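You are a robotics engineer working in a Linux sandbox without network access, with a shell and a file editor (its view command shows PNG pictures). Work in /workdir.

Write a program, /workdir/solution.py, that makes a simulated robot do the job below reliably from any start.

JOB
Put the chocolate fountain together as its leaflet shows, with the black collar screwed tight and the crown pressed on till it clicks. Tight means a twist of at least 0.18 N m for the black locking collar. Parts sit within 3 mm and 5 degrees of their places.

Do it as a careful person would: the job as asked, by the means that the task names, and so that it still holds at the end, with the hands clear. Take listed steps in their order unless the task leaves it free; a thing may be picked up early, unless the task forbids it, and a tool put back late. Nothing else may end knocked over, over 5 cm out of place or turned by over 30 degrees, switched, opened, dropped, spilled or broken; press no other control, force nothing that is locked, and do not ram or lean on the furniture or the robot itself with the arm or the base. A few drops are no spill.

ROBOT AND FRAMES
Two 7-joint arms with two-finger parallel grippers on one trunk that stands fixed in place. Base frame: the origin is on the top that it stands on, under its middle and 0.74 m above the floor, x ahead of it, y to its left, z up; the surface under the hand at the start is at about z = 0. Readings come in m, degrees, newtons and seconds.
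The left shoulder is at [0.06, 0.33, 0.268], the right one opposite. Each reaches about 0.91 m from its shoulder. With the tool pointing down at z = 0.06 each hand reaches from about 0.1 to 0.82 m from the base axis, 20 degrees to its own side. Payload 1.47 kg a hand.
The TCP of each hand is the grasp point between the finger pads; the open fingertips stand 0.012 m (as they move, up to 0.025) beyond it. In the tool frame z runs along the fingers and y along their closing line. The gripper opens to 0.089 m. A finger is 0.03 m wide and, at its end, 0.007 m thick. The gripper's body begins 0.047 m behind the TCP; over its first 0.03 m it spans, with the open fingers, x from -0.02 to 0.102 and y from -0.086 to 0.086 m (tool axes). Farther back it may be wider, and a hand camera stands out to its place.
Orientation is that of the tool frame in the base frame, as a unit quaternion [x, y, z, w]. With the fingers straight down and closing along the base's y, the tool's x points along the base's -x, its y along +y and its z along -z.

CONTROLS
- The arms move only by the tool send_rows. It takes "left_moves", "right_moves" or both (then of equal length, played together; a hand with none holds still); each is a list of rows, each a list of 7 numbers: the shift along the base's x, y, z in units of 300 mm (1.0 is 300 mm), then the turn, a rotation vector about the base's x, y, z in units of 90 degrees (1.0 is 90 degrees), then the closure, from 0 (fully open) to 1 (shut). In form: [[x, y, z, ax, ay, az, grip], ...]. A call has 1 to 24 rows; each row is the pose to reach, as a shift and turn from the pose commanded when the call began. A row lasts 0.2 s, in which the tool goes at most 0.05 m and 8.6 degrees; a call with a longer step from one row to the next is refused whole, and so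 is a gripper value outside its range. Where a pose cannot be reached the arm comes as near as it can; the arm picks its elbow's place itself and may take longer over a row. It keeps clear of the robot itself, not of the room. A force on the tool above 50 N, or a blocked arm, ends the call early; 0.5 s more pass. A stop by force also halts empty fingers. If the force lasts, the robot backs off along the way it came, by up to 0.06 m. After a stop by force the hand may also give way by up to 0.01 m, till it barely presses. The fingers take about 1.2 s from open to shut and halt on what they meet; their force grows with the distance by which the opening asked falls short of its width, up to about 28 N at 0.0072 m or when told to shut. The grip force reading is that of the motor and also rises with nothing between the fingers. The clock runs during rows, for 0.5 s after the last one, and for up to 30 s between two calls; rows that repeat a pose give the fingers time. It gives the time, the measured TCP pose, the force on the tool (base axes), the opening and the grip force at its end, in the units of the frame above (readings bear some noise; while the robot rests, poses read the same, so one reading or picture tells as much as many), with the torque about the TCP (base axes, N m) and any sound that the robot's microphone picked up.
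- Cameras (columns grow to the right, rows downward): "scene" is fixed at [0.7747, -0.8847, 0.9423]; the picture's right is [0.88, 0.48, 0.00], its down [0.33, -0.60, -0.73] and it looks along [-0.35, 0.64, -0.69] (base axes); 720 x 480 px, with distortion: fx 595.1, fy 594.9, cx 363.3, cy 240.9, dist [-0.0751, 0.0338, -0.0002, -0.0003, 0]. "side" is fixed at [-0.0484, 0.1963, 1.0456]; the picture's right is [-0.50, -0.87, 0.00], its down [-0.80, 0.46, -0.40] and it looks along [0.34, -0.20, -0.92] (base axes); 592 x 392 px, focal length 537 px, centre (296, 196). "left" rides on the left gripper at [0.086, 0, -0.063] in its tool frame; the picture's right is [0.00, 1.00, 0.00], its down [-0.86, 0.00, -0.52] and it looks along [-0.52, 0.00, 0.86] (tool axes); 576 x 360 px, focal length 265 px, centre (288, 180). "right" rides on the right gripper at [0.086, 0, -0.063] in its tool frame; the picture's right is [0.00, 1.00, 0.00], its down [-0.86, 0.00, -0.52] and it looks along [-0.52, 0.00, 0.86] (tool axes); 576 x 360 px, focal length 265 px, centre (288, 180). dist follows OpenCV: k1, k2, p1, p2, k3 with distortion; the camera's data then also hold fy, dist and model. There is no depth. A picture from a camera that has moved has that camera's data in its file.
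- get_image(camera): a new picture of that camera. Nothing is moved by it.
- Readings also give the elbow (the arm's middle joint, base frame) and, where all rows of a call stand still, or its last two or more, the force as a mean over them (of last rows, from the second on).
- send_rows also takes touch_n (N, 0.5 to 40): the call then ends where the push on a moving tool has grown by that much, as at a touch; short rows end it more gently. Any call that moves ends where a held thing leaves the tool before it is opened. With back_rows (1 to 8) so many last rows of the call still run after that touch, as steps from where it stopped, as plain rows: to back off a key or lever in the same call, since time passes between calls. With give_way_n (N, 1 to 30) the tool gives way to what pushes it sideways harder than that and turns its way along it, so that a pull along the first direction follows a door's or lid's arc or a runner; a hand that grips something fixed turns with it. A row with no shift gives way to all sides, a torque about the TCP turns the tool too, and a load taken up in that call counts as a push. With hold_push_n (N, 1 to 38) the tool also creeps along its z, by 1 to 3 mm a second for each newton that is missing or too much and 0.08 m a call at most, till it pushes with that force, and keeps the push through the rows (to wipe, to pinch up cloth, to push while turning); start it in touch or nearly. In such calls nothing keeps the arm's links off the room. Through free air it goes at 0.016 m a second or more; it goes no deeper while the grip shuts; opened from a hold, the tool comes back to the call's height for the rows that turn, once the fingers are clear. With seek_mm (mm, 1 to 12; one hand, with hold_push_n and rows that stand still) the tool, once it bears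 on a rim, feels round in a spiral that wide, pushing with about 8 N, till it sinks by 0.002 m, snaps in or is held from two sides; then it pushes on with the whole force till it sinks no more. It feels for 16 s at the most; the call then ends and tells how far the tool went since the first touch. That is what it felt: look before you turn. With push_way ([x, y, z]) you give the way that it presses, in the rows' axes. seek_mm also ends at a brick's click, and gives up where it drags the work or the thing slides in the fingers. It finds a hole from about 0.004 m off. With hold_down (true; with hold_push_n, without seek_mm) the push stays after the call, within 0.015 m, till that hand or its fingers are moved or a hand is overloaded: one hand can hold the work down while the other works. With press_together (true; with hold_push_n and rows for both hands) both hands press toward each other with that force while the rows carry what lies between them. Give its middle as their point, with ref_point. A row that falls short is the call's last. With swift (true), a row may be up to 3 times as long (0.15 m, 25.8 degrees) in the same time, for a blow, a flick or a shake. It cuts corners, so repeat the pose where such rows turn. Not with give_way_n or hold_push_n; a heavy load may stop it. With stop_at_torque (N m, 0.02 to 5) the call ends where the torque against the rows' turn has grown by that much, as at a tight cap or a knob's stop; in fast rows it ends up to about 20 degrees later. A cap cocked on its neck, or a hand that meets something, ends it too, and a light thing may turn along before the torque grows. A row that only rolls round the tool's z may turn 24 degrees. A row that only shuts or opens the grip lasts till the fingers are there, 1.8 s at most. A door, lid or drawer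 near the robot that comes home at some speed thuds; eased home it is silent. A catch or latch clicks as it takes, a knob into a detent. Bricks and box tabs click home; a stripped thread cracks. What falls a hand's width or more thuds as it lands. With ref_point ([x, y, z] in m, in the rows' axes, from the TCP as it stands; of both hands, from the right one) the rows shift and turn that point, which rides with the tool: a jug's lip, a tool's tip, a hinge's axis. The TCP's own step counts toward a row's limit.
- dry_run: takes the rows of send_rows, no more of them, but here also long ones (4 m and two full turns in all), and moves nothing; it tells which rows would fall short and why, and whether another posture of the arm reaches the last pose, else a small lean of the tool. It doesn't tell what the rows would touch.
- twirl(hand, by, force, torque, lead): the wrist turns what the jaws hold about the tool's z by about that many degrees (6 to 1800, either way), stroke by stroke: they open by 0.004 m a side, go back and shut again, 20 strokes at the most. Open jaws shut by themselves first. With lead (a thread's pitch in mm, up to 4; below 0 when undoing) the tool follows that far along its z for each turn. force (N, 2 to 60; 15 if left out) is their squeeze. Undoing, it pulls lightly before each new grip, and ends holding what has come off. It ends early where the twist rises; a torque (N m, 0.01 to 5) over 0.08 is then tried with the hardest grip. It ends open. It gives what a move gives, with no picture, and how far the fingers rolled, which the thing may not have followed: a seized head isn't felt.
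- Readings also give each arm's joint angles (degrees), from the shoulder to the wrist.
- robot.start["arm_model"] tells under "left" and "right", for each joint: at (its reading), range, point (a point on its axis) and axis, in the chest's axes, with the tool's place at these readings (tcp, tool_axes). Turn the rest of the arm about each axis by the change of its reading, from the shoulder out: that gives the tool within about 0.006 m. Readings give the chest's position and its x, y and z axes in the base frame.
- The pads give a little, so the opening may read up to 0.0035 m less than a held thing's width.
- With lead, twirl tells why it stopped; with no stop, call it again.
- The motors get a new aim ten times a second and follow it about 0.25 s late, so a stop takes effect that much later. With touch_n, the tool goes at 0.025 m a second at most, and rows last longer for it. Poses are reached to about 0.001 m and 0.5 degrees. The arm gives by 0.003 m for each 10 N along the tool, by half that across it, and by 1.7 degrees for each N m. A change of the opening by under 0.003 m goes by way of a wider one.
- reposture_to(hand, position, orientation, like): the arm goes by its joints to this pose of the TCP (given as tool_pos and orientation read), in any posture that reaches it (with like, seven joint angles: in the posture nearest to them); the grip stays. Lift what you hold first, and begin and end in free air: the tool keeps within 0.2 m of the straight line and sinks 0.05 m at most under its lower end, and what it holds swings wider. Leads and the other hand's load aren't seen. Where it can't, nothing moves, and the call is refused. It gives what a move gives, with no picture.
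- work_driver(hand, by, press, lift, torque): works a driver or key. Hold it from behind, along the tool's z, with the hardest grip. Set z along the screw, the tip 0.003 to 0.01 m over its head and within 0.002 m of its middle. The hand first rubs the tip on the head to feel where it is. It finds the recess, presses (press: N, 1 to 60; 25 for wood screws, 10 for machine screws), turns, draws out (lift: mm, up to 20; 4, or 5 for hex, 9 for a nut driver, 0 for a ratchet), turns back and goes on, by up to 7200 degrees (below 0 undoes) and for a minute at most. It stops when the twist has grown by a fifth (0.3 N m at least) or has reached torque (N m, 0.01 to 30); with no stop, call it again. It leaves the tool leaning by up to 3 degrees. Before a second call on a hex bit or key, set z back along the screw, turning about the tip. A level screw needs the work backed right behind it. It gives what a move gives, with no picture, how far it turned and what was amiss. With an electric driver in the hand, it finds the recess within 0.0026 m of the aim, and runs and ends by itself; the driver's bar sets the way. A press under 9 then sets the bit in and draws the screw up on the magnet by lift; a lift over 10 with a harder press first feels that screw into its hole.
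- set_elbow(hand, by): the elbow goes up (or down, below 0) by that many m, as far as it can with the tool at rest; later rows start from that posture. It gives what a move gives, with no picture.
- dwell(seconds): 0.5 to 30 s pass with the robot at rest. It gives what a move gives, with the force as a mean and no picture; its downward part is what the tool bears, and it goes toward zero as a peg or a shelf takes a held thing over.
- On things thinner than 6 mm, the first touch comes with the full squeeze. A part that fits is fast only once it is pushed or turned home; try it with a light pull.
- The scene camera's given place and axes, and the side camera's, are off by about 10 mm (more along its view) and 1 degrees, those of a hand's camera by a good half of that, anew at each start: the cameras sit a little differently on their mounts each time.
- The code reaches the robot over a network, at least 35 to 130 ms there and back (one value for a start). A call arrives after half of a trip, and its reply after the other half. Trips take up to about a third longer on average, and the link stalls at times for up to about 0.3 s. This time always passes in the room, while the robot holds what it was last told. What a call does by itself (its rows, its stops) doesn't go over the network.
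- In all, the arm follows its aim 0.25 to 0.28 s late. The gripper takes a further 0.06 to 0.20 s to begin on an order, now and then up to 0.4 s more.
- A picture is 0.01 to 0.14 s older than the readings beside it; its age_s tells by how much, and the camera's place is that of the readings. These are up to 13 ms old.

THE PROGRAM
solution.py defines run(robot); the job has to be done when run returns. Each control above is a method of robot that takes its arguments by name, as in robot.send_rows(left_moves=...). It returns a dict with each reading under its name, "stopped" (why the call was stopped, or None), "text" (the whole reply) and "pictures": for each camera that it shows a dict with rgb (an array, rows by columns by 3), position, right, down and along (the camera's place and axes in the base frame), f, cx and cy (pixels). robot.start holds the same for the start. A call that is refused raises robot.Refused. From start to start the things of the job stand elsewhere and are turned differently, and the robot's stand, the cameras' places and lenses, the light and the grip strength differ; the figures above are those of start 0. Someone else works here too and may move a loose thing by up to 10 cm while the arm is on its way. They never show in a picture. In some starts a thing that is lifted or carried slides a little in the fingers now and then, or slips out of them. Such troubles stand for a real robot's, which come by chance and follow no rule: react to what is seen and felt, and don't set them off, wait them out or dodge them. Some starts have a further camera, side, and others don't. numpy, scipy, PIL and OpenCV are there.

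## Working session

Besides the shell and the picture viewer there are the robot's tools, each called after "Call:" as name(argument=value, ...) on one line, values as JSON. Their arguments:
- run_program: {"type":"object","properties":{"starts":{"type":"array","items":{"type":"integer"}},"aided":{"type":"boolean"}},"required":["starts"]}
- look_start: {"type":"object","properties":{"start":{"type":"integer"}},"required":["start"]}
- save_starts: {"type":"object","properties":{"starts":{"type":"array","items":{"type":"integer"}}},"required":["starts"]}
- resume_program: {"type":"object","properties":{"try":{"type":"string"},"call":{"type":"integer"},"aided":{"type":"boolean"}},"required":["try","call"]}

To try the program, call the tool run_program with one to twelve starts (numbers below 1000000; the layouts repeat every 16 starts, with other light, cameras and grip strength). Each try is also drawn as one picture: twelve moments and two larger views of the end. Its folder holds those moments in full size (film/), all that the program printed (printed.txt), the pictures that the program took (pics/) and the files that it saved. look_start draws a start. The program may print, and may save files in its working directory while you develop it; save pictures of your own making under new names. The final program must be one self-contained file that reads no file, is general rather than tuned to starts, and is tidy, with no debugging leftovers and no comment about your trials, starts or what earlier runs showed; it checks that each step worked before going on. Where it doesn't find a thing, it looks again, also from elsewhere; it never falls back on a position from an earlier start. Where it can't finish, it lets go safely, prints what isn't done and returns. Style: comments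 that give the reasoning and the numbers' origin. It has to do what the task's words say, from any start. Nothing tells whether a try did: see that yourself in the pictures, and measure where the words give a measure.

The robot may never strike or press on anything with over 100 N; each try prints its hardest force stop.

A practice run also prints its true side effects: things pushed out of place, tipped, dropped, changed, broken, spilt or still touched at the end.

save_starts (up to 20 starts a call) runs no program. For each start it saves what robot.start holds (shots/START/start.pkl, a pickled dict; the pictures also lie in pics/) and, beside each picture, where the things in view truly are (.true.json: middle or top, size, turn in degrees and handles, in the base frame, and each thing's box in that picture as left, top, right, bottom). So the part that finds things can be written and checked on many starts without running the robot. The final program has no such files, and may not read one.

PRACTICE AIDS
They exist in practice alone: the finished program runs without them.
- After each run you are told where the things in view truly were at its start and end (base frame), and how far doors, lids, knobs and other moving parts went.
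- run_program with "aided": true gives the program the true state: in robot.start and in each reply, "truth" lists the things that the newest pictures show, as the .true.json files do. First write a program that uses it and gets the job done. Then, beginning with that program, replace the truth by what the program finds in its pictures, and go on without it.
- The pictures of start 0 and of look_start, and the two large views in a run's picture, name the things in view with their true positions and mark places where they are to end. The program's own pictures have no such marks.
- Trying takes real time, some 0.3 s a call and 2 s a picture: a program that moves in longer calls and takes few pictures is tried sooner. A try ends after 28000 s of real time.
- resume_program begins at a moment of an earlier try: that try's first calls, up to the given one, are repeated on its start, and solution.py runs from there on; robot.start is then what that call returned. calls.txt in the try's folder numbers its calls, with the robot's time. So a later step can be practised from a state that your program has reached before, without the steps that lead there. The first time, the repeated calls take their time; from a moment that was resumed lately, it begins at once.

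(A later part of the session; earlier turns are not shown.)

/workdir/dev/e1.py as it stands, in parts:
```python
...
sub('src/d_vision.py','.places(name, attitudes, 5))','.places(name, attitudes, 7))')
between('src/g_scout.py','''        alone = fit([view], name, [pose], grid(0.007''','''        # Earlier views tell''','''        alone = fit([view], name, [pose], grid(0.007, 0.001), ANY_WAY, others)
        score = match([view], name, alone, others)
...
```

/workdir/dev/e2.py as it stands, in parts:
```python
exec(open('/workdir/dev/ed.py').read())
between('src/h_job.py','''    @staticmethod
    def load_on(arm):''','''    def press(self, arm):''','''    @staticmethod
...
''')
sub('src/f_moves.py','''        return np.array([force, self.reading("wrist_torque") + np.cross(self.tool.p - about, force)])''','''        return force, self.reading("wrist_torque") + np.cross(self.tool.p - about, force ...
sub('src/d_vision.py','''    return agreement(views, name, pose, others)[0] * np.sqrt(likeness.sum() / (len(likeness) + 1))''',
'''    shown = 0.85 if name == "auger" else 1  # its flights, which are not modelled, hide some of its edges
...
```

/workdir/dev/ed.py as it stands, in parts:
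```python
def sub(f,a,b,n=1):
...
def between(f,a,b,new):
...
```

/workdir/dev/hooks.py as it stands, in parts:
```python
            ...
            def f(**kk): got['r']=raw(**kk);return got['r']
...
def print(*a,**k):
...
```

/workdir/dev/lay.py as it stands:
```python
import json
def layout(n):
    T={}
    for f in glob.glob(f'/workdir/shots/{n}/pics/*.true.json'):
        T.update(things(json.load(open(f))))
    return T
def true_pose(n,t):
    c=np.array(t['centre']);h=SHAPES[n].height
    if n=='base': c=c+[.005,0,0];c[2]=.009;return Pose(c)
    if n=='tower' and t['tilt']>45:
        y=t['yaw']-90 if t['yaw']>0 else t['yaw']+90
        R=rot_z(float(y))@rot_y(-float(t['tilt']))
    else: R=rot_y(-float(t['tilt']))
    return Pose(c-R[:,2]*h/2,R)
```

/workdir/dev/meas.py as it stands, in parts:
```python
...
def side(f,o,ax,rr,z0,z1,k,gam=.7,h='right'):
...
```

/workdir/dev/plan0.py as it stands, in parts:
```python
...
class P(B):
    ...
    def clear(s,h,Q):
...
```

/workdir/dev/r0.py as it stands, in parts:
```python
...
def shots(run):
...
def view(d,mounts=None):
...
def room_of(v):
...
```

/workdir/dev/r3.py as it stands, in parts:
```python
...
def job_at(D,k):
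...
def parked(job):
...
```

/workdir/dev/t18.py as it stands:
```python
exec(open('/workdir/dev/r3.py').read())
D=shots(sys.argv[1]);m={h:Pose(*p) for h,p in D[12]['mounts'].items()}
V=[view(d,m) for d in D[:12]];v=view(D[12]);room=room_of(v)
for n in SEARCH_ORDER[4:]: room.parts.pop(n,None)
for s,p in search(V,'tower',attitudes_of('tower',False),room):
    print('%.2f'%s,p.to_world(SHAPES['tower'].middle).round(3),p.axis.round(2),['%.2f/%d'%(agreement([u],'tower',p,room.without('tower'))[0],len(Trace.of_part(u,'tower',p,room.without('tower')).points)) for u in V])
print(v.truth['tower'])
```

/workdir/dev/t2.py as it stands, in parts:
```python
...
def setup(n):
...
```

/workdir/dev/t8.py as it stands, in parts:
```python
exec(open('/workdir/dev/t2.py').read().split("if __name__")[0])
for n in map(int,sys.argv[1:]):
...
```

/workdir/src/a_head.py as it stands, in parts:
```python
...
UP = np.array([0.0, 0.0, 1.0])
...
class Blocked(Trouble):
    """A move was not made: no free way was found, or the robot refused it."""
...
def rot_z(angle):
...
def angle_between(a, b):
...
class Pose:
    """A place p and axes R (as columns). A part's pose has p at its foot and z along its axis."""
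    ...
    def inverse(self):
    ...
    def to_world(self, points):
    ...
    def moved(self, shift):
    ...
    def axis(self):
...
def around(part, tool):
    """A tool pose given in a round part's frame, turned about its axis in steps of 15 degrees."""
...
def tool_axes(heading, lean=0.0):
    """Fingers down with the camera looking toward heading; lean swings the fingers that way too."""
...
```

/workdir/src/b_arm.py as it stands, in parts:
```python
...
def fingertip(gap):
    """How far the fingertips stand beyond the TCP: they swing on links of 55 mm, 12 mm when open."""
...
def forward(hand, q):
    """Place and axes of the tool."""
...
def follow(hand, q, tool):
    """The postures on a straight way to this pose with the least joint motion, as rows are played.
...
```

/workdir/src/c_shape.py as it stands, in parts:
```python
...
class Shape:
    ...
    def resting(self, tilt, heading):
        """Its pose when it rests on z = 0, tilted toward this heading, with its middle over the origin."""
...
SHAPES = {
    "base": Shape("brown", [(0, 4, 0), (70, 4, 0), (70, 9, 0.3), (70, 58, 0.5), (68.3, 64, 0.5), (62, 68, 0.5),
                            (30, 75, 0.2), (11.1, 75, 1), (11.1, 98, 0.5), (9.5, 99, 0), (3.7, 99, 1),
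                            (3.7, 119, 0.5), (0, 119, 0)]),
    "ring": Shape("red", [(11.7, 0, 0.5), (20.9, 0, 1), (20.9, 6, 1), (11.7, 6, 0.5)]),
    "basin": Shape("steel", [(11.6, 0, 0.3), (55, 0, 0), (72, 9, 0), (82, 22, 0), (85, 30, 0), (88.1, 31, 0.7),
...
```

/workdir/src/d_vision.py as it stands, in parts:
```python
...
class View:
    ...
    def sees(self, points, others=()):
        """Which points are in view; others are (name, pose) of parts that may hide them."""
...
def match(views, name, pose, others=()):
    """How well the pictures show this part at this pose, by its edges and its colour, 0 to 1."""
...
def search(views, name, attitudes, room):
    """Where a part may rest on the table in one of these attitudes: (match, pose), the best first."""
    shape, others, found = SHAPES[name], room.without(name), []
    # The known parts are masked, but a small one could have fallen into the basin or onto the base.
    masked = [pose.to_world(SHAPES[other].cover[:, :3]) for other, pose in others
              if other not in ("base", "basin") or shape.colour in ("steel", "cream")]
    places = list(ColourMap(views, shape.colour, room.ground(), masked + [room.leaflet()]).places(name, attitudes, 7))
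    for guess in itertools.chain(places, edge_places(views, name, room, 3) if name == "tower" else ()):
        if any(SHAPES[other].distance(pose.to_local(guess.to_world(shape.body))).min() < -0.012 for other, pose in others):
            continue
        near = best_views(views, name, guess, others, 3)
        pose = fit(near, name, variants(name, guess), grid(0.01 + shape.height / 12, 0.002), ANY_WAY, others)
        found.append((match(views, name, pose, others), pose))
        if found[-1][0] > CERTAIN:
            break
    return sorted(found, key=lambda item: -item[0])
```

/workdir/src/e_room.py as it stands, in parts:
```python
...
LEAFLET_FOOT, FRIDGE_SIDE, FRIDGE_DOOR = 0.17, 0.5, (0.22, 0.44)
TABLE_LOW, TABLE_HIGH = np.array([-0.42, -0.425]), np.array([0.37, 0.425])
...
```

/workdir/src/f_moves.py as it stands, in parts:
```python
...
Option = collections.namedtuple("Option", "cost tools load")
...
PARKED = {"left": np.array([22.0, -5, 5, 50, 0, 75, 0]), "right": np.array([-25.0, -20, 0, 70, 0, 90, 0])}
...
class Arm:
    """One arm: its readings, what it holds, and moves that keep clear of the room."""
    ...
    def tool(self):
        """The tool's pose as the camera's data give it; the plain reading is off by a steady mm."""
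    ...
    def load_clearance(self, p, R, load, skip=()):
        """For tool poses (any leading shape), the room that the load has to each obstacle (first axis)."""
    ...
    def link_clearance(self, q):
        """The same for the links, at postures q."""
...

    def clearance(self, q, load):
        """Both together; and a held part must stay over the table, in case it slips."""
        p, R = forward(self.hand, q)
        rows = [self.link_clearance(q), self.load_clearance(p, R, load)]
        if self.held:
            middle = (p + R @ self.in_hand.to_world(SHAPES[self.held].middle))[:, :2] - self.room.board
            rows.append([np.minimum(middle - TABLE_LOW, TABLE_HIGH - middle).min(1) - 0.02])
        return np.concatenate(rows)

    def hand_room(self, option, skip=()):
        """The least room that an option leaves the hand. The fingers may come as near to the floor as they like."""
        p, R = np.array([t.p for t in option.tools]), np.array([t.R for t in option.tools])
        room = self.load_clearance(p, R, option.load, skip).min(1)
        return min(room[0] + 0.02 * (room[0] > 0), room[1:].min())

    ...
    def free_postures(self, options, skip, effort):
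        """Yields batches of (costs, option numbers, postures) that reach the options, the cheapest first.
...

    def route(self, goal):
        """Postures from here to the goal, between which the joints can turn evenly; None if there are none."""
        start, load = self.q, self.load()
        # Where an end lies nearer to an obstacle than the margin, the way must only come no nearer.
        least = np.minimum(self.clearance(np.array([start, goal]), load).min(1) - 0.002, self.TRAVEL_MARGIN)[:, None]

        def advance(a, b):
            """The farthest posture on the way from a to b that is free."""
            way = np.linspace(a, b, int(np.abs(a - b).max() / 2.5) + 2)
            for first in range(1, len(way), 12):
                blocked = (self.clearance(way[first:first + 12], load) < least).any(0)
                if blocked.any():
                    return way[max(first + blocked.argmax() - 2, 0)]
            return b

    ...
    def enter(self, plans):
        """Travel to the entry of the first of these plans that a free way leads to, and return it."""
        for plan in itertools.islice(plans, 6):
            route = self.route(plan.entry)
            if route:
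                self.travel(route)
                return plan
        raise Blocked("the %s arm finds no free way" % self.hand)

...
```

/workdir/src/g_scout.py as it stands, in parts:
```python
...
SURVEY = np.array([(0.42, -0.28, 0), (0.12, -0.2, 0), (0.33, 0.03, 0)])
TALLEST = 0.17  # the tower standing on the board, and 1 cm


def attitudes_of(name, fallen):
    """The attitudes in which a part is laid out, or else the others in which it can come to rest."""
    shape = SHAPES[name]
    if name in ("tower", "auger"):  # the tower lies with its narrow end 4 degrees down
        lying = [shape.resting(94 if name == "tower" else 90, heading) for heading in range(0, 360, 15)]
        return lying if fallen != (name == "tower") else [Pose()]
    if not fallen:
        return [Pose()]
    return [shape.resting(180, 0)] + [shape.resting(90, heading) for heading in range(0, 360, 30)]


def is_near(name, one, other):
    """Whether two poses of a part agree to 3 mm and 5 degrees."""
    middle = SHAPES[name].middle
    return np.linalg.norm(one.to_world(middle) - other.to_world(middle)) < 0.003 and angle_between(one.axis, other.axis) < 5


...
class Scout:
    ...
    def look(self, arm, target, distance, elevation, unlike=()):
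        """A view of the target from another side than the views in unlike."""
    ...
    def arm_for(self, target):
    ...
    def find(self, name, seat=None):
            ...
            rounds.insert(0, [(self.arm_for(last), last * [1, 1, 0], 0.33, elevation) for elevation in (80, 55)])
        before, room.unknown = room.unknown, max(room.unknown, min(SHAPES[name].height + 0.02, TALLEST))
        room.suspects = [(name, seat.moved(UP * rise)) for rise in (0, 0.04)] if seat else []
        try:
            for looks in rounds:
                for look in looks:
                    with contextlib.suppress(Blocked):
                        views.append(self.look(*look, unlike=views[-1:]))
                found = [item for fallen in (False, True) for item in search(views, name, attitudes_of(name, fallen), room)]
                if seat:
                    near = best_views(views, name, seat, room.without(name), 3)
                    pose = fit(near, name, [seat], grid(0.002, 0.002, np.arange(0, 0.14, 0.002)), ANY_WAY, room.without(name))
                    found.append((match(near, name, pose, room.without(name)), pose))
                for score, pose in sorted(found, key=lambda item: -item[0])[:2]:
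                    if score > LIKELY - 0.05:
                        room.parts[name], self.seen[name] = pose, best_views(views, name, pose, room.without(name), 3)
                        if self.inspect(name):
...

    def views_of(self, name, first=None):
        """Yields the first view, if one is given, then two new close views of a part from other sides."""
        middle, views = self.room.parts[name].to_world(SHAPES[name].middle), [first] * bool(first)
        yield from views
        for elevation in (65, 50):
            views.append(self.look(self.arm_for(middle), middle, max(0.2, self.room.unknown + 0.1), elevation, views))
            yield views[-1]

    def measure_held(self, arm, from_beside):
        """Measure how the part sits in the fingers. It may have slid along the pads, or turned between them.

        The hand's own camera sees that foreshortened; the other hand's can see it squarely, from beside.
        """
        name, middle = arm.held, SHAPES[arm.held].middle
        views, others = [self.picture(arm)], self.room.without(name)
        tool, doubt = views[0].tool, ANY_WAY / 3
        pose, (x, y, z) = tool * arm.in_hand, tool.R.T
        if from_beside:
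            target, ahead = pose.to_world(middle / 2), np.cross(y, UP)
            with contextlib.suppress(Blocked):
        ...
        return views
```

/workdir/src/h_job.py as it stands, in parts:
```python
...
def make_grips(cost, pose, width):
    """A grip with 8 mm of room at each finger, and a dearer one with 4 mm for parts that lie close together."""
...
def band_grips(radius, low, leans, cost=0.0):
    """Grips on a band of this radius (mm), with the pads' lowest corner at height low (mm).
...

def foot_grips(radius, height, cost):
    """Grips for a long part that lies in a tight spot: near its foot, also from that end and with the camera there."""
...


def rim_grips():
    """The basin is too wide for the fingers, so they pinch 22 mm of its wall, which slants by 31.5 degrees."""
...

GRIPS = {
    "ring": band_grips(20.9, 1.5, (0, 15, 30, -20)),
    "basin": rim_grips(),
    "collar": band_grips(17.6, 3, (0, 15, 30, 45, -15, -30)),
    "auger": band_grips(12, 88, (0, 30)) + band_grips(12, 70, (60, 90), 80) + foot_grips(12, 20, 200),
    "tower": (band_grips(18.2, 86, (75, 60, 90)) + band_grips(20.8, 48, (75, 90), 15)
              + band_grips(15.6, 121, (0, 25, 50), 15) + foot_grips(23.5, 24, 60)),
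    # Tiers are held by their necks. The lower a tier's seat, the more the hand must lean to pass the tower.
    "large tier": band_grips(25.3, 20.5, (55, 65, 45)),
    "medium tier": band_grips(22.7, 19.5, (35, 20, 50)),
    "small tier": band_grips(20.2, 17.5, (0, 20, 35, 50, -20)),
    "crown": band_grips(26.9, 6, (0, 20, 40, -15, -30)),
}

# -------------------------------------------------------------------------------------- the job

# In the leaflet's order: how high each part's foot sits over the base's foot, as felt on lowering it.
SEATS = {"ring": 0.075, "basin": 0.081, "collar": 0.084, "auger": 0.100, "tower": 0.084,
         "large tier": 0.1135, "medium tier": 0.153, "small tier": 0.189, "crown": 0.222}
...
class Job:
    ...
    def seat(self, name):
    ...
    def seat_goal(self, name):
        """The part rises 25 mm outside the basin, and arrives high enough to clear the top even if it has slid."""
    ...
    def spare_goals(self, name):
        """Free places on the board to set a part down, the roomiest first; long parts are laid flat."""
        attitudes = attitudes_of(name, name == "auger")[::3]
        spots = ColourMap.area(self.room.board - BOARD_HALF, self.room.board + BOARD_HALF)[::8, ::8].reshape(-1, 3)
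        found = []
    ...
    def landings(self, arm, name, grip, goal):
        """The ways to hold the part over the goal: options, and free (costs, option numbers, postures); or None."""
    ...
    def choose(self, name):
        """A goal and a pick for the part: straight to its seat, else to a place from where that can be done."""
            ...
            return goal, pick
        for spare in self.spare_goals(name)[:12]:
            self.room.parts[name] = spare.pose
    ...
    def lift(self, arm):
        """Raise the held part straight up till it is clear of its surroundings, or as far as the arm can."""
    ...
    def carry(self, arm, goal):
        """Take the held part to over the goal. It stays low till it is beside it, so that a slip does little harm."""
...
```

```bash
cd /workdir; sed -n 226,236p runs/024_start34/log.txt | cut -c1-250; tail -1 runs/024_start34/log.txt; python3 dev/r2.py 024_start41 3 1 47:tower 48:tower 49:tower; cp dev/v.png dev/v2.png;  python3 dev/r2.py 024_start35 3 1 66:crown 67:crown 69:crown; python3 -c "
import cv2,numpy as np
cv2.imwrite('/workdir/dev/v.png',np.vstack([cv2.imread('/workdir/dev/v2.png'),cv2.imread('/workdir/dev/v.png')]))"
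```

```text
1169 2155    track #84 True at [335.8   1.1  68.5] tilt 0.0 ERR [ 0.8 -0.6 -0.5] dt 0
1169 2156    shows medium tier #84 True m 0.58 at [335.8   1.1 177. ] tilt 0.0 ERR [1.8 1.1 0. ] dt 0
1169 2156  mount small tier
1172 2162    chose left cost 171 lean 35 width 40.4 open 56.4 q [ 46.  62.  39.  70.   2.  52. -84.] goal [335.8   1.1 198. ] cpu 3
1178 2171    confirm small tier #85 True m 0.65 views 4 at [ 182.1 -356.1   23. ] tilt 0.0 ERR [ 0.1 -0.1  0. ] dt 0
1184 2179    gripped gap 41.1 F [ 0.3 -0.4  0.1] grip 26.8
1188 2188    DROP small tier [ 568.8 -243.3  407.6] tilt 46
1191 2192    . 479 send_rows left {} p [ 552.2 -227.   432.1] F [ 0.7 -0.5 -1. ] T [-2.  0. -1.] gap 53.7 {'heard': 'thud, thud, thud'}  
1191 2192    TROUBLE in carry the part slipped out of the fingers
1191 2192    PRINT While fitting the small tier: the part slipped out of the fingers.
1191 2192    recover
1200 2205  TRUE {'ring': (array([336.,   2.,  87.]), 0), 'basin': (array([335.,   1., 106.]), 0), 'auger': (array([335.,   1., 173.]), 0), 'tower': (array([334.,   1., 168.]), 0), 'large tier': (array([335.,   2., 138.]), 0), 'medium tier': (array([334.,   0., 177.]), 0), 'small tier': (array([  362., -1174.,  -726.]), 0), 'collar': (array([335.,   2., 100.]), 0), 'crown': (array([ 45., 174.,  12.]), 0), 'leaflet': (array([594.,   2., 133.]), 0), 'base': (array([330.,   2.,  69.]), 0), 'board': (array([325.,   2.,  11.]), 0)}
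```

View /workdir/dev/v.png

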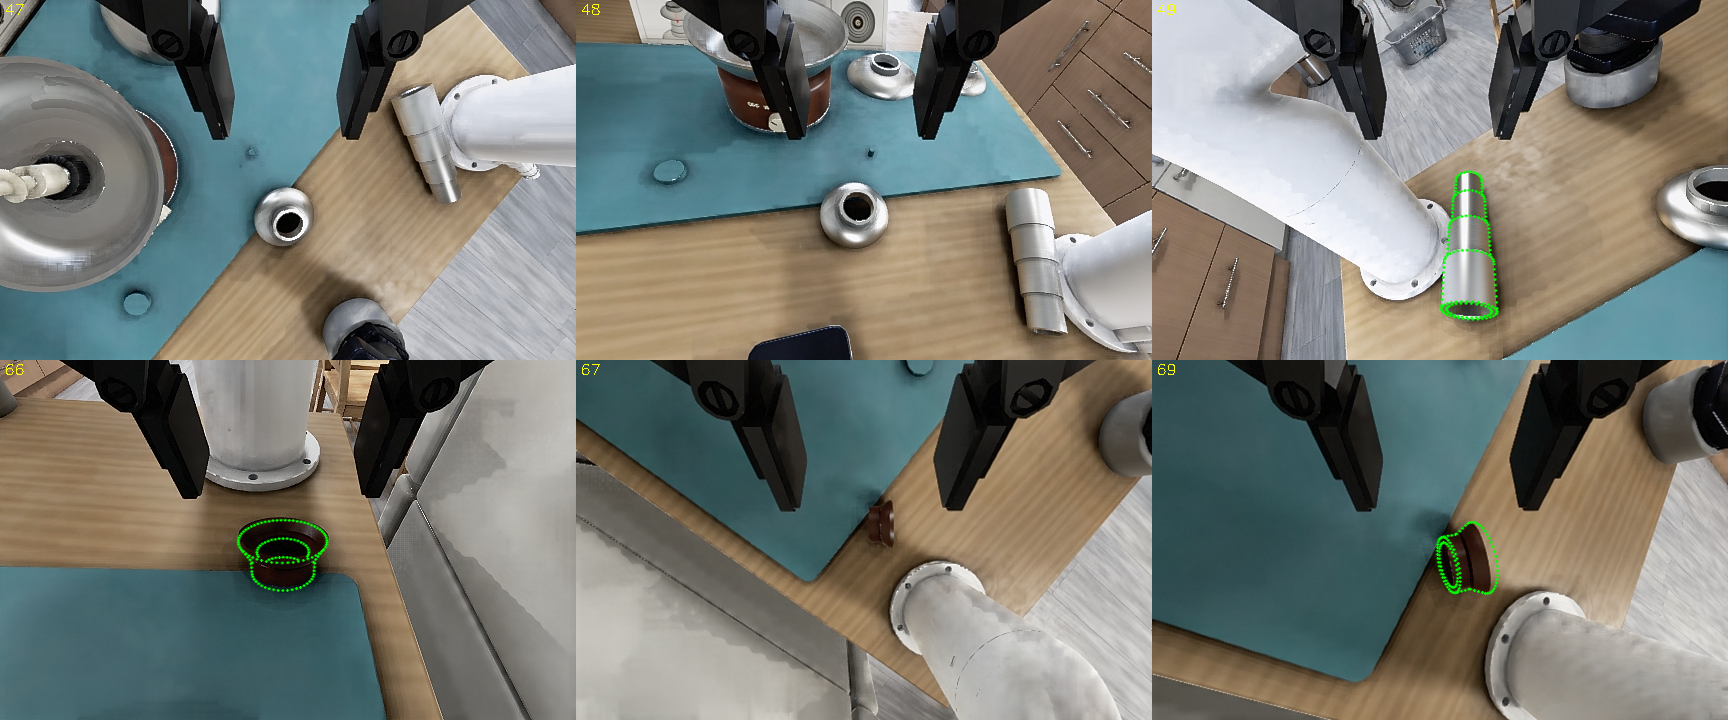

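```bash
cd /workdir; cat > dev/t17.py <<'E'
exec(open('/workdir/dev/r3.py').read())
def more(radius,height,leans):
    pads = UP * (fingertip(radius / 500) - 0.011)
    att=[tool_axes(0.0,-float(l))@rot_z(f) for l in leans for f in (0.,180.)]
    return [g for a in att for g in make_grips(0,Pose(UP*height/1000-a@pads,a),radius/500)[1:]]
for run,k,name,G in (('024_start41',50,'tower',more(23.5,24,(90,115,140,155))+more(23.5,10,(90,115,140,155))),('024_start35',70,'crown',more(26.9,22,(50,70,90,115,140)))):
  D=shots(run);job,v=job_at(D,k-1);parked(job)
  pose=job.room.parts[name];goal=job.seat_goal(name);print(name,pose.p,pose.axis)
  for arm in job.arms.values():
    for k,grip in enumerate(G):
      own=[Option(0,[tool.moved(-tool.axis*.06*s) for s in (0,.5,1)],grip.load) for tool in around(pose,grip.pose)]
      rooms=[arm.hand_room(o,[name]) for o in own]
      own=[o for o,r in zip(own,rooms) if r>0]
      n=sum(len(b[0]) for b in arm.free_postures(own,[name],lambda q,_:0)) if own else 0
      print(arm.hand,k,round(angle_between(grip.pose.axis,-UP)),'free',len(own),'max room %.1f'%(max(rooms)*1000),'postures',n,'land',bool(own) and job.landings(arm,name,grip,goal) is not None)
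E
python3 dev/t17.py
```

```text
tower [ 0.17 -0.28  0.03] [-0.91  0.4  -0.06]
right 0 90 free 0 max room -3.6 postures 0 land False
right 1 90 free 0 max room -3.6 postures 0 land False
right 2 115 free 0 max room -3.2 postures 0 land False
right 3 115 free 0 max room -3.2 postures 0 land False
right 4 140 free 0 max room -2.9 postures 0 land False
right 5 140 free 0 max room -6.5 postures 0 land False
right 6 155 free 0 max room -5.4 postures 0 land False
right 7 155 free 0 max room -28.4 postures 0 land False
right 8 90 free 1 max room 4.9 postures 1 land False
right 9 90 free 1 max room 4.9 postures 1 land False
right 10 115 free 1 max room 2.7 postures 3 land False
right 11 115 free 1 max room 2.7 postures 3 land False
right 12 140 free 2 max room 6.8 postures 9 land False
right 13 140 free 0 max room -5.6 postures 0 land False
right 14 155 free 3 max room 4.9 postures 42 land False
right 15 155 free 0 max room -27.5 postures 0 land False
left 0 90 free 0 max room -3.6 postures 0 land False
left 1 90 free 0 max room -3.6 postures 0 land False
left 2 115 free 0 max room -3.2 postures 0 land False
left 3 115 free 0 max room -3.2 postures 0 land False
left 4 140 free 0 max room -2.9 postures 0 land False
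left 5 140 free 0 max room -6.5 postures 0 land False
left 6 155 free 0 max room -5.4 postures 0 land False
left 7 155 free 0 max room -28.4 postures 0 land False
left 8 90 free 1 max room 4.9 postures 25 land False
left 9 90 free 1 max room 4.9 postures 22 land False
left 10 115 free 0 max room -2.1 postures 0 land False
left 11 115 free 1 max room 2.7 postures 9 land False
left 12 140 free 2 max room 6.8 postures 4 land False
left 13 140 free 0 max room -5.6 postures 0 land False
left 14 155 free 3 max room 4.9 postures 0 land False
left 15 155 free 0 max room -27.5 postures 0 land False
crown [0.2  0.3  0.03] [-0.77 -0.64  0.07]
right 0 50 free 0 max room -3.7 postures 0 land False
right 1 50 free 0 max room -3.7 postures 0 land False
right 2 70 free 0 max room -2.3 postures 0 land False
right 3 70 free 0 max room -2.3 postures 0 land False
right 4 90 free 1 max room 1.2 postures 9 land True
right 5 90 free 1 max room 1.2 postures 9 land True
right 6 115 free 2 max room 17.7 postures 5 land True
right 7 115 free 3 max room 17.7 postures 8 land False
right 8 140 free 2 max room 15.4 postures 0 land False
right 9 140 free 0 max room -19.9 postures 0 land False
left 0 50 free 0 max room -3.7 postures 0 land False
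left 1 50 free 0 max room -3.7 postures 0 land False
left 2 70 free 0 max room -2.3 postures 0 land False
left 3 70 free 0 max room -2.3 postures 0 land False
left 4 90 free 1 max room 1.2 postures 0 land True
left 5 90 free 1 max room 1.2 postures 0 land True
left 6 115 free 2 max room 17.7 postures 1 land True
left 7 115 free 3 max room 17.7 postures 1 land False
left 8 140 free 2 max room 15.4 postures 8 land False
left 9 140 free 0 max room -19.9 postures 0 land False
```

```bash
cd /workdir; cat dev/fake.py | head -60; grep -l fake dev/*.py; cat dev/d1.py dev/ed.py dev/par.sh dev/sum.py
```

```text
# kinematic stand-in for the robot, to catch plain bugs before a real try
import sys,pickle,numpy as np,time
sys.path.insert(0,'/workdir')
import solution as S
from scipy.spatial.transform import Rotation as Ro
class Fake:
    class Refused(Exception): pass
    def __init__(s,n):
        s.start=pickle.load(open('/workdir/shots/%d/start.pkl'%n,'rb'));s.r=dict(s.start);s.r['stopped']=None;s.r["text"]="";s.n=0;import json,glob;s.truth=sum([json.load(open(f))["things"] for f in glob.glob("/workdir/shots/%d/pics/*.true.json"%n)],[])
    def setq(s,h,q):
        p,R=S.forward(h,q);s.r=dict(s.r);s.r[h+'_joint angles']=list(q);s.r[h+'_tool_pos']=list(p);s.r[h+'_orientation']=list(Ro.from_matrix(R).as_quat());s.n+=1;return s.r
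    def reposture_to(s,hand,position,orientation,like): return s.setq(hand,np.array(like))
    def send_rows(s,**k):
        for h in S.HANDS:
            if h+'_moves' in k:
                row=np.array(k[h+'_moves'][-1]);q=np.array(s.r[h+'_joint angles']);p,R=S.forward(h,q)
                w=S.follow(h,q,S.Pose(p+row[:3]*.3,S.turn(row[3:6]*np.pi/2)@R));assert w is not None
                s.setq(h,w[-1]);s.r[h+'_finger_gap']=max((1-row[6])*.089,0.03)
        return s.r
    def get_image(s,camera):
        p=dict(s.start['pictures'][camera])
        if camera in S.HANDS:
            c=S.Pose(*S.forward(camera,np.array(s.r[camera+'_joint angles'])))*S.CAMERA_MOUNT
            p.update(position=c.p,right=c.R[:,0],down=c.R[:,1],along=c.R[:,2])
        return {"pictures":{camera:p},"truth":s.truth}
    def twirl(s,**k): return s.r
    def dwell(s,**k): return s.r
if __name__=='__main__':
    import os;os.makedirs('/tmp/fk',exist_ok=True);os.chdir('/tmp/fk')
    t=time.time();f=Fake(int(sys.argv[1]) if len(sys.argv)>1 else 0);S.run(f);print('calls',f.n,'time',time.time()-t)
dev/fk0.py
import sys;sys.path.insert(0,'/workdir/dev');from util import *
exec(src(*os.environ.get('SRC','abcde')));exec(open('/workdir/dev/x0.py').read().split('PARK=')[0]);exec(open('/workdir/dev/lay.py').read())
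import time
def data(n,run='015'):
    D=pickle.load(open(glob.glob(f'/workdir/runs/{run}_start{n}/views.pkl')[0],'rb'));mounts={h:Pose() for h in HANDS};V=[]
    for d in D:
        p=dict(d['pic']);p['rgb']=cv2.imdecode(p['rgb'],1);v=View(p,d['hand'],d['gap'],np.vstack([d['balls'],FIXED_BALLS]),mounts);v.tag=d['tag'];v.truth=d['truth'];v.read=Pose(*d['read']);V.append(v)
    return V,D[-1]['truth'],mounts
def sheet(I,cols,f='/workdir/dev/v.png'):
    I=list(I)
    while len(I)%cols: I.append(I[0]*0)
    cv2.imwrite(f,np.vstack([np.hstack(I[i:i+cols]) for i in range(0,len(I),cols)]))
def draw(v,traces,box=None,k=3,gam=.7,centre=None):
    im=cv2.resize(v.rgb[:,:,::-1],None,fx=k,fy=k,interpolation=cv2.INTER_CUBIC);im=np.uint8(255*(im/255)**gam)
    P=np.concatenate([t.pixels for t in traces]+[np.zeros((0,2))])
    for u in (P+.5)*k-.5: cv2.circle(im,tuple(np.int32(u*8)),6,(0,255,0),-1,cv2.LINE_AA,3)
    if box:
        c=(P.max(0)+P.min(0))/2 if centre is None else np.array(centre)
        c=np.int32(np.clip(c*k,[box[0]//2,box[1]//2],[576*k-box[0]//2,360*k-box[1]//2]));im=im[c[1]-box[1]//2:c[1]+box[1]//2,c[0]-box[0]//2:c[0]+box[0]//2]
    return np.ascontiguousarray(im)
def exact(T):
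    b=np.array([*T['board']['centre'][:2],0]);P={}
    for n,o in (('base',(.01,0,.009)),('ring',(-.105,.125,.016)),('basin',(.055,.2,.009)),('large tier',(.075,-.175,.009)),('medium tier',(.07,-.328,.009)),('auger',(-.1,-.11,.009))):
        if np.hypot(*(np.array(T[n]['centre'])-b-o)[:2])<.01: P[n]=Pose(b+o)
    return P
def cdata(n):
    V,T,m=data(n);M=pickle.load(open('/workdir/dev/mounts.pkl','rb'))[n]
    for h in HANDS: m[h]=Pose(*M[h])
    for v in V: v.refresh()
    return V,T,m
def sub(f,a,b,n=1):
    f='/workdir/'+f;s=open(f).read();assert s.count(a)>=1,(f,a);open(f,'w').write(s.replace(a,b) if n==0 else s.replace(a,b,n))
def between(f,a,b,new):
    f='/workdir/'+f;s=open(f).read();i=s.index(a);j=s.index(b,i+1) if b else len(s);open(f,'w').write(s[:i]+new+s[j:])
#!/bin/bash
# par.sh script list1 list2
export OMP_NUM_THREADS=1 OPENBLAS_NUM_THREADS=1
cd /workdir; python3 $1 $2 > /tmp/a.txt 2>&1 & python3 $1 $3 > /tmp/b.txt 2>&1; wait; cat /tmp/a.txt /tmp/b.txt
# sum.py run [-v]: one block per start
import sys,re,glob
for d in sorted(glob.glob('/workdir/runs/%s_start*'%sys.argv[1]),key=lambda d:int(d.split('start')[-1])):
    try: L=open(d+'/log.txt').read().split('\n')
    except OSError: print(d,'no log');continue
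    out=[];odd=[];cur=None
    for l in L:
        w=l.split()
        if len(w)<3: continue
        t,k=w[0],w[2]
        if k=='mount': cur=[''.join(x[:4] for x in w[3:4]),''];out.append(cur)
        elif cur and k=='chose': cur[1]+=w[3][0].upper()
        elif cur and k=='held': cur[1]+='h';idle=True
        elif cur and k=='probe': cur[1]+='.'
        elif cur and k=='sank': z=float(re.findall(r'-?[\d.]+',l.split('off')[1])[2]);cur[1]+='(%.0f)'%z
        elif cur and k=='shows': cur[1]+=' '+re.search(r'm 0(\.\d+)',l).group(1)
        if k in('DROP','PRINT','MOVED','Traceback','find') and not(k=='MOVED' and 'collar [0.3' in l and '0.1]' in l) or ('heard' in l and 'snap' not in l) or (k=='track' and 'False' in l) or 'Error' in l or (k=='.' and re.search('stopped|left the|out of reach',l) and not re.search('twirl|changed by',l)):
            x=' '.join(w[2:]);x=re.sub(r' p \[.*gap','',x)
            if not x.startswith('PRINT The fountain is put'): odd.append(t+' '+x[:150])
        if k=='END': end=t+'s '+' '.join(w[3:])
    ok=any('The fountain is put' in l for l in L)
    print('== %s %s %s: '%(d.split('_')[-1],'OK' if ok else 'FAIL',end)+' | '.join(a+' '+b for a,b in out))
    for o in odd[:int(sys.argv[2]) if len(sys.argv)>2 else 10]: print('     ',o)
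```

```bash
cd /workdir; cat > dev/t19.py <<'E'
# offline: how the parts travel between pick and seat
exec(open('/workdir/dev/t2.py').read().split("if __name__")[0])
def put(job,h,q,gap=None):
    p,R=forward(h,q);job.link.reply.update({h+'_joint angles':np.array(q),h+'_tool_pos':p,h+'_orientation':Rotation.from_matrix(R).as_quat()})
    if gap: job.link.reply[h+'_finger_gap']=gap
for n in map(int,sys.argv[1:]):
    job,T=setup(n);out=[];t0=time.time();job.link.reply=dict(job.link.reply);trail=[]
    def travel(s,route):
        for a,b in zip(route,route[1:]):
            for q in np.linspace(a,b,20):
                put(job,s.hand,q)
                if s.held: trail.append(s.tool*s.in_hand)
    def go(s,tool):
        w=follow(s.hand,s.q,tool);put(job,s.hand,w[-1])
    Arm.travel=travel;Arm.go=go
    for name in SEATS:
        try:
          for _ in range(3):
            goal,(arm,plan,option,grip)=job.choose(name);job.grip=grip
            put(job,arm.hand,plan.posture,grip.width);arm.held,arm.in_hand=name,grip.pose.inverse();job.room.parts.pop(name)
            job.lift(arm);trail.clear();t=time.process_time();job.carry(arm,goal);t=time.process_time()-t
            M=np.array([p.to_world(SHAPES[name].middle) for p in trail]);b=M[:,:2]-job.room.board
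            edge=np.minimum(b-TABLE_LOW,[LEAFLET_FOOT,TABLE_HIGH[1]]-b).min(1)
            rise=M[:,2].max()-max(M[0,2],M[-1,2]);tilt=[angle_between(p.axis,UP) for p in trail]
            s='%s %s%s z%.0f(+%.0f) e%.0f t%.0f %.0fs'%(name[:3],arm.hand[0],'' if goal.aside else '*',M[:,2].max()*100,rise*100,100*(edge.min()-min(edge[0],edge[-1],.08)),max(tilt)-max(tilt[0],tilt[-1]),t)
            if rise>.04 or edge.min()<min(edge[0],edge[-1],.08)-.015 or max(tilt)-max(tilt[0],tilt[-1])>20 or t>5 or M[:,2].max()>.2 and name in('ring','basin'): out.append(s)
            arm.held=None;put(job,arm.hand,PARKED[arm.hand],.088);job.room.parts[name]=goal.pose
            if goal.aside: break
        except Trouble as e: out.append(name+' FAIL '+str(e))
        job.room.parts[name]=job.seat(name);job.room.mounted.append(name)
    print(n,' | '.join(out),flush=True)
E
time dev/par.sh dev/t19.py "0 1 2 3 4 5 6 7" "8 9 10 11 12 13 14 15"
```

```text
0 
1 tow l* z61(+52) e4 t45 1s | tow r z29(+6) e-8 t0 1s
2 med l z28(+10) e5 t20 1s | sma l z43(+25) e-10 t50 1s
3 tow r z42(+8) e1 t36 0s
4 tow l* z24(+18) e-2 t33 2s | tow r z25(+2) e-6 t0 1s
5 tow l* z56(+50) e-7 t29 1s | tow r z25(+2) e-6 t0 1s
6 tow l z40(+5) e-2 t37 3s
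7 col r z39(+33) e0 t46 0s | tow l z34(+0) e3 t23 2s
Traceback (most recent call last):
  File "/workdir/dev/t19.py", line 21, in <module>
    job.lift(arm);trail.clear();t=time.process_time();job.carry(arm,goal);t=time.process_time()-t
                                                      ~~~~~~~~~^^^^^^^^^^
  File "<string>", line 1609, in carry
  File "/workdir/dev/t19.py", line 14, in go
    w=follow(s.hand,s.q,tool);put(job,s.hand,w[-1])
                                             ~^^^^
TypeError: 'NoneType' object is not subscriptable
real	4m42.686s
user	5m11.496s
sys	0m3.174s
```

```bash
cd /workdir; cat > /tmp/e.py <<'E'
exec(open('/workdir/dev/ed.py').read())
f='src/f_moves.py'
between(f,'    def clearance(self, q, load):','    def hand_room','''    def clearance(self, q, load, ceiling=1.0):
        """Both together; and in case it slips, a held part must stay over the table and under the ceiling."""
        rows = [self.link_clearance(q), self.load_clearance(*forward(self.hand, q), load)]
        if self.held:
            middle = self.held_middle(q) - [*self.room.board, 0]
            rows.append(np.c_[middle[:, :2] - TABLE_LOW, [LEAFLET_FOOT + 0.04, TABLE_HIGH[1], ceiling] - middle].T - 0.04)
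        return np.concatenate(rows)

    def held_middle(self, q):
        p, R = forward(self.hand, q)
        return p + R @ self.in_hand.to_world(SHAPES[self.held].middle)

''')
between(f,'    def route(self, goal):','        def advance','''    def route(self, goal, rise):
        """Postures from here to the goal, between which the joints can turn evenly; None if there are none.

        A held part goes no more than rise over the higher end of its way.
        """
        start, load = self.q, self.load()
        ends = np.array([start, goal])
        ceiling = self.held_middle(ends)[:, 2].max() + 0.04 + self.TRAVEL_MARGIN + rise if self.held else None
        # Where an end lies nearer to an obstacle than the margin, the way must only come no nearer.
        least = np.minimum(self.clearance(ends, load, ceiling).min(1) - 0.002, self.TRAVEL_MARGIN)[:, None]

''')
sub(f,'self.clearance(way[first:first + 12], load) < least','self.clearance(way[first:first + 12], load, ceiling) < least')
between(f,'        for plan in itertools.islice(plans, 6):','        raise Blocked("the %s arm finds','''        for rise, count in ((0.04, 3), (0.12, 3), (1.0, 6))[0 if self.held else 2:]:
            for plan in itertools.islice(plans, count):
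                route = self.route(plan.entry, rise)
                if route:
                    self.travel(route)
                    return plan
''')
E
python3 /tmp/e.py; sed -i 's/w=follow(s.hand,s.q,tool);put(job,s.hand,w\[-1\])/w=follow(s.hand,s.q,tool)\n        if w is None: out.append(s.held+" nofollow");return\n        put(job,s.hand,w[-1])/' dev/t19.py; time dev/par.sh dev/t19.py "0 1 2 3 4 5 6 7" "8 9 10 11 12 13 14 15"
```

```text
0 
1 tow l* z21(+12) e4 t17 14s | tow r z26(+3) e-4 t7 1s
2 
3 
4 tow l* z17(+11) e4 t30 24s | tow r z24(+1) e-3 t0 1s
5 tow l* z16(+10) e1 t0 20s | tow r z24(+1) e-3 t0 1s
6 
7 tow l z37(+3) e3 t73 1s
8 crown nofollow
9 
10 
11 tow r z14(+1) e1 t43 1s
12 
13 
14 tow l z38(+4) e5 t23 4s
15 
real	5m34.509s
user	9m17.182s
sys	0m8.550s
```

```bash
cd /workdir; grep -n "ceiling" src/f_moves.py; cat > /tmp/e.py <<'E'
exec(open('/workdir/dev/ed.py').read())
f='src/d_vision.py'
sub(f,'''        found.append((match(views, name, pose, others), pose))
''','''        # A glimpse of a corner of it proves little.
        shown = sum(view.sees(pose.to_world(shape.body), others).mean() for view in views)
        found.append((match(views, name, pose, others) * min(0.5 + shown / 2, 1), pose))
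''')
f='src/g_scout.py'
between(f,'def attitudes_of','def is_near','''def lying(name):
    return [SHAPES[name].resting(LYING.get(name, 90), heading) for heading in range(0, 360, 15)]


def attitudes_of(name, fallen):
    """The attitudes in which a part is laid out, or else the others in which it can come to rest."""
    if name in ("tower", "auger"):
        return lying(name) if fallen != (name == "tower") else [Pose()]
    if not fallen:
        return [Pose()]
    # The ring and the collar are alike at both ends.
    return lying(name)[::2] + [SHAPES[name].resting(180, 0)] * (name not in ("ring", "collar"))


''')
sub(f,'''TALLEST = 0.17  # the tower standing on the board, and 1 cm
''','''TALLEST = 0.17  # the tower standing on the board, and 1 cm
LYING = {"tower": 94, "auger": 90, "crown": 75}  # the tilt of a part that lies on its two widest rims
''')
between(f,'    def views_of','    def measure_held','''    def views_of(self, name, first=None):
        """Yields the first view, if one is given, then up to two new close views of a part from other sides."""
        middle, views = self.room.parts[name].to_world(SHAPES[name].middle), [first] * bool(first)
        yield from views
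        for elevation in (65, 50):
            with contextlib.suppress(Blocked):
                views.append(self.look(self.arm_for(middle), middle, max(0.2, self.room.unknown + 0.1), elevation, views))
                yield views[-1]

''')
sub(f,'''                found = [item for fallen in (False, True) for item in search''','''                if not views:
                    continue
                found = [item for fallen in (False, True) for item in search''')
f='src/h_job.py'
between(f,'def foot_grips','def rim_grips','''def cross_grips(radius, height, leans, cost):
    """Grips for a part that lies in a tight spot: across its axis at this height, with the camera on either side."""
    pads = UP * (fingertip(radius / 500) - 0.011)
    attitudes = [tool_axes(0.0, -float(lean)) @ rot_z(flip) for lean in leans for flip in (0.0, 180.0)]
    return [grip for axes in attitudes
            for grip in make_grips(cost, Pose(UP * height / 1000 - axes @ pads, axes), radius / 500)]


''')
between(f,'GRIPS = {','# -------------------------------------------------------------------------------------- the job','''GRIPS = {
    "ring": band_grips(20.9, 1.5, (0, 15, 30, -20)) + band_grips(20.9, 1.5, (50,), 200),
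    "basin": rim_grips(),
    "collar": band_grips(17.6, 3, (0, 15, 30, 45, -15, -30)),
    "auger": band_grips(12, 88, (0, 30)) + band_grips(12, 70, (60, 90), 80) + cross_grips(12, 20, (90, 115, 140), 200),
    "tower": (band_grips(18.2, 86, (75, 60, 90)) + band_grips(20.8, 48, (75, 90), 15)
              + band_grips(15.6, 121, (0, 25, 50), 15) + cross_grips(23.5, 24, (90, 115, 140), 60)
              + cross_grips(23.5, 10, (90, 115, 140, 155), 300)),
    # Tiers are held by their necks. The lower a tier's seat, the more the hand must lean to pass the tower.
    "large tier": band_grips(25.3, 20.5, (55, 65, 45)),
    "medium tier": band_grips(22.7, 19.5, (35, 20, 50)),
    "small tier": band_grips(20.2, 17.5, (0, 20, 35, 50, -20)),
    "crown": (band_grips(26.9, 6, (0, 20, 40, -15, -30)) + cross_grips(26.9, 22, (60, 85, 110), 200)
              + cross_grips(20.3, 4, (135,), 300)),
}

''')
sub(f,'''        """Free places on the board to set a part down, the roomiest first; long parts are laid flat."""
        attitudes = attitudes_of(name, name == "auger")[::3]
''','''        """Free places on the board to set a part down, the roomiest first.

        Long parts are laid flat; a crown that is upside down can be turned back by way of its side.
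        """
        attitudes = [Pose()] * (name not in ("tower", "auger")) + lying(name)[::3] * (name in LYING)
''')
sub(f,'for spare in self.spare_goals(name)[:12]:','for spare in self.spare_goals(name)[:18]:')
E
python3 /tmp/e.py; cat > dev/t17.py <<'E'
exec(open('/workdir/dev/r3.py').read())
def show(job,name):
    t=time.time()
    for _ in range(3):
        try: goal,(arm,plan,option,grip)=job.choose(name)
        except Trouble as e: print('  ',e,'%.0fs'%(time.time()-t));return
        print('  ',arm.hand,round(plan.cost),'lean',round(angle_between(grip.pose.axis,-UP)),'w',grip.width,'goal',goal.pose.p.round(3),goal.pose.axis.round(2),'room %.3f'%arm.hand_room(option,[name]),'%.0fs'%(time.time()-t),flush=True)
        if goal.aside: return
        job.room.parts[name]=goal.pose
for run,k,name in (('024_start41',49,'tower'),('024_start35',69,'crown'),('024_start35',69,'flip')):
  D=shots(run);job,v=job_at(D,k);parked(job)
  if name=='flip': name='crown';job.room.parts[name]=SHAPES[name].resting(180,0).moved([.107,.176,0])
  print(run,name);show(job,name)
E
python3 dev/t17.py; python3 dev/t18.py 024_start36 | cut -c1-60
```

```text
106:    def clearance(self, q, load, ceiling=1.0):
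107:        """Both together; and in case it slips, a held part must stay over the table and under the ceiling."""
111:            rows.append(np.c_[middle[:, :2] - TABLE_LOW, [LEAFLET_FOOT + 0.04, TABLE_HIGH[1], ceiling] - middle].T - 0.04)
186:        ceiling = self.held_middle(ends)[:, 2].max() + 0.04 + self.TRAVEL_MARGIN + rise if self.held else None
188:        least = np.minimum(self.clearance(ends, load, ceiling).min(1) - 0.002, self.TRAVEL_MARGIN)[:, None]
194:                blocked = (self.clearance(way[first:first + 12], load, ceiling) < least).any(0)
024_start41 tower
   left 528 lean 115 w 0.047 goal [0.35 0.23 0.04] [ 0.71 -0.71 -0.07] room 0.002 29s
   right 123 lean 75 w 0.0416 goal [0.39 0.   0.09] [0. 0. 1.] room 0.021 36s
024_start35 crown
   right 352 lean 85 w 0.0538 goal [0.39 0.   0.23] [0. 0. 1.] room 0.008 4s
024_start35 crown
   right 444 lean 135 w 0.040600000000000004 goal [ 0.41 -0.15  0.03] [0.   0.97 0.26] room 0.020 12s
   right 290 lean 110 w 0.0538 goal [0.39 0.   0.23] [0. 0. 1.] room 0.021 16s
0.54 [ 0.07 -0.2   0.02] [-1.   -0.07 -0.07] ['0.00/0', '0.5
0.54 [ 0.07 -0.2   0.02] [-1.   -0.07 -0.07] ['0.00/0', '0.5
0.44 [ 0.45 -0.33  0.07] [0.01 0.   1.  ] ['0.00/0', '0.00/0
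0.42 [ 0.45 -0.33  0.09] [0.02 0.   1.  ] ['0.00/0', '0.00/0
0.39 [ 0.08 -0.22  0.02] [ 0.92  0.38 -0.08] ['0.00/0', '0.4
0.36 [ 0.09 -0.22  0.02] [ 0.93  0.36 -0.08] ['0.00/0', '0.2
0.35 [ 0.14 -0.2   0.02] [-0.99 -0.11 -0.05] ['0.00/0', '0.4
0.31 [-0.01  0.39  0.07] [-0.03  0.07  1.  ] ['0.64/34', '0.
0.28 [ 0.14 -0.2   0.02] [-0.99 -0.08 -0.11] ['0.00/0', '0.1
0.26 [ 0.14 -0.19  0.02] [ 0.79  0.61 -0.09] ['0.00/0', '0.3
{'name': 'stepped steel tower', 'centre': [0.074, -0.204, 0.
```

```bash
cd /workdir; cat > /tmp/e.py <<'E'
exec(open('/workdir/dev/ed.py').read())
f='src/h_job.py'
sub(f,'cross_grips(20.3, 4, (135,), 300)','cross_grips(20.3, -6.5, (135,), 300)')
E
python3 /tmp/e.py; cat > dev/t20.py <<'E'
# t20.py run name shots... : replay find's search
exec(open('/workdir/dev/r3.py').read())
D=shots(sys.argv[1]);name=sys.argv[2]
for ks in sys.argv[3:]:
    ks=list(map(int,ks.split(',')));V=[view(D[k]) for k in ks];room=room_of(V[-1]);room.parts.pop(name,None);T=V[-1].truth[name]
    f=sorted([it for fallen in (False,True) for it in search(V,name,attitudes_of(name,fallen),room)],key=lambda it:-it[0])
    print(ks,'true tilt',T['tilt'],[('%.2f'%s,'e%.0f'%(1000*np.linalg.norm(p.to_world(SHAPES[name].middle)-T['centre'])),'t%.0f'%angle_between(p.axis,UP)) for s,p in f[:5]])
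E
python3 dev/t20.py 024_start35 crown 67,68 70,71 70,71,74,75,76,77,78,79; grep -n "confirm crown" runs/024_start44/log.txt | cut -c1-150 | head -5
```

```text
[67, 68] true tilt 73 [('0.56', 'e2', 't73'), ('0.40', 'e8', 't9'), ('0.34', 'e27', 't6'), ('0.26', 'e20', 't17'), ('0.23', 'e16', 't2')]
[70, 71] true tilt 73 [('0.56', 'e2', 't74'), ('0.42', 'e8', 't19'), ('0.27', 'e17', 't16'), ('0.25', 'e17', 't16'), ('0.24', 'e25', 't15')]
[70, 71, 74, 75, 76, 77, 78, 79] true tilt 73 [('0.60', 'e1', 't73'), ('0.37', 'e7', 't19'), ('0.28', 'e419', 't14'), ('0.27', 'e20', 't13'), ('0.25', 'e404', 't13')]
166: 850 1728    confirm crown #64 False m 0.04 views 3 at [219.1 238.3  19.1] tilt 1.0 ERR [112.1  62.3   7.1] dt -179
172: 866 1756        confirm crown #67 True m 0.43 views 3 at [110.7 172.3   1.8] tilt 11.3 ERR [  3.7  -3.7 -10.2] dt -169
179: 923 1872        confirm crown #70 True m 0.43 views 3 at [111.1 172.2   4.1] tilt 14.4 ERR [ 4.1 -3.8 -7.9] dt -166
186: 978 1994        confirm crown #73 False m 0.28 views 2 at [115.4 176.2   6.3] tilt 14.1 ERR [ 8.4  0.2 -5.7] dt -166
187: 991 2015        confirm crown #74 True m 0.47 views 3 at [108.2 177.9  -0.4] tilt 20.7 ERR [  1.2   1.9 -12.4] dt -159
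```

```bash
cd /workdir; python3 dev/t20.py 024_start44 crown 65,66 68,69 71,72; python3 dev/r2.py 024_start44 3 2 65:crown 66:crown 67:crown 70:crown 73:crown 74:crown
```

```text
[65, 66] true tilt 180 [('0.44', 'e8', 't20'), ('0.35', 'e7', 't14'), ('0.32', 'e16', 't77'), ('0.29', 'e10', 't72'), ('0.29', 'e13', 't77')]
[68, 69] true tilt 180 [('0.44', 'e10', 't13'), ('0.35', 'e14', 't71'), ('0.28', 'e20', 't78'), ('0.28', 'e12', 't74'), ('0.28', 'e12', 't16')]
[71, 72] true tilt 180 [('0.44', 'e10', 't14'), ('0.33', 'e18', 't73'), ('0.29', 'e11', 't75'), ('0.29', 'e12', 't18'), ('0.28', 'e12', 't17')]Traceback (most recent call last):
  File "/workdir/dev/r2.py", line 8, in <module>
    im=draw(v,tr,box=(576,360),k=int(k),gam=.8) if k>1 else draw(v,tr,k=1,gam=.8)
       ~~~~^^^^^^^^^^^^^^^^^^^^^^^^^^^^^^^^^^^^
  File "<string>", line 18, in draw
    return umr_maximum(a, axis, None, out, keepdims, initial, where)
ValueError: zero-size array to reduction operation maximum which has no identity
```

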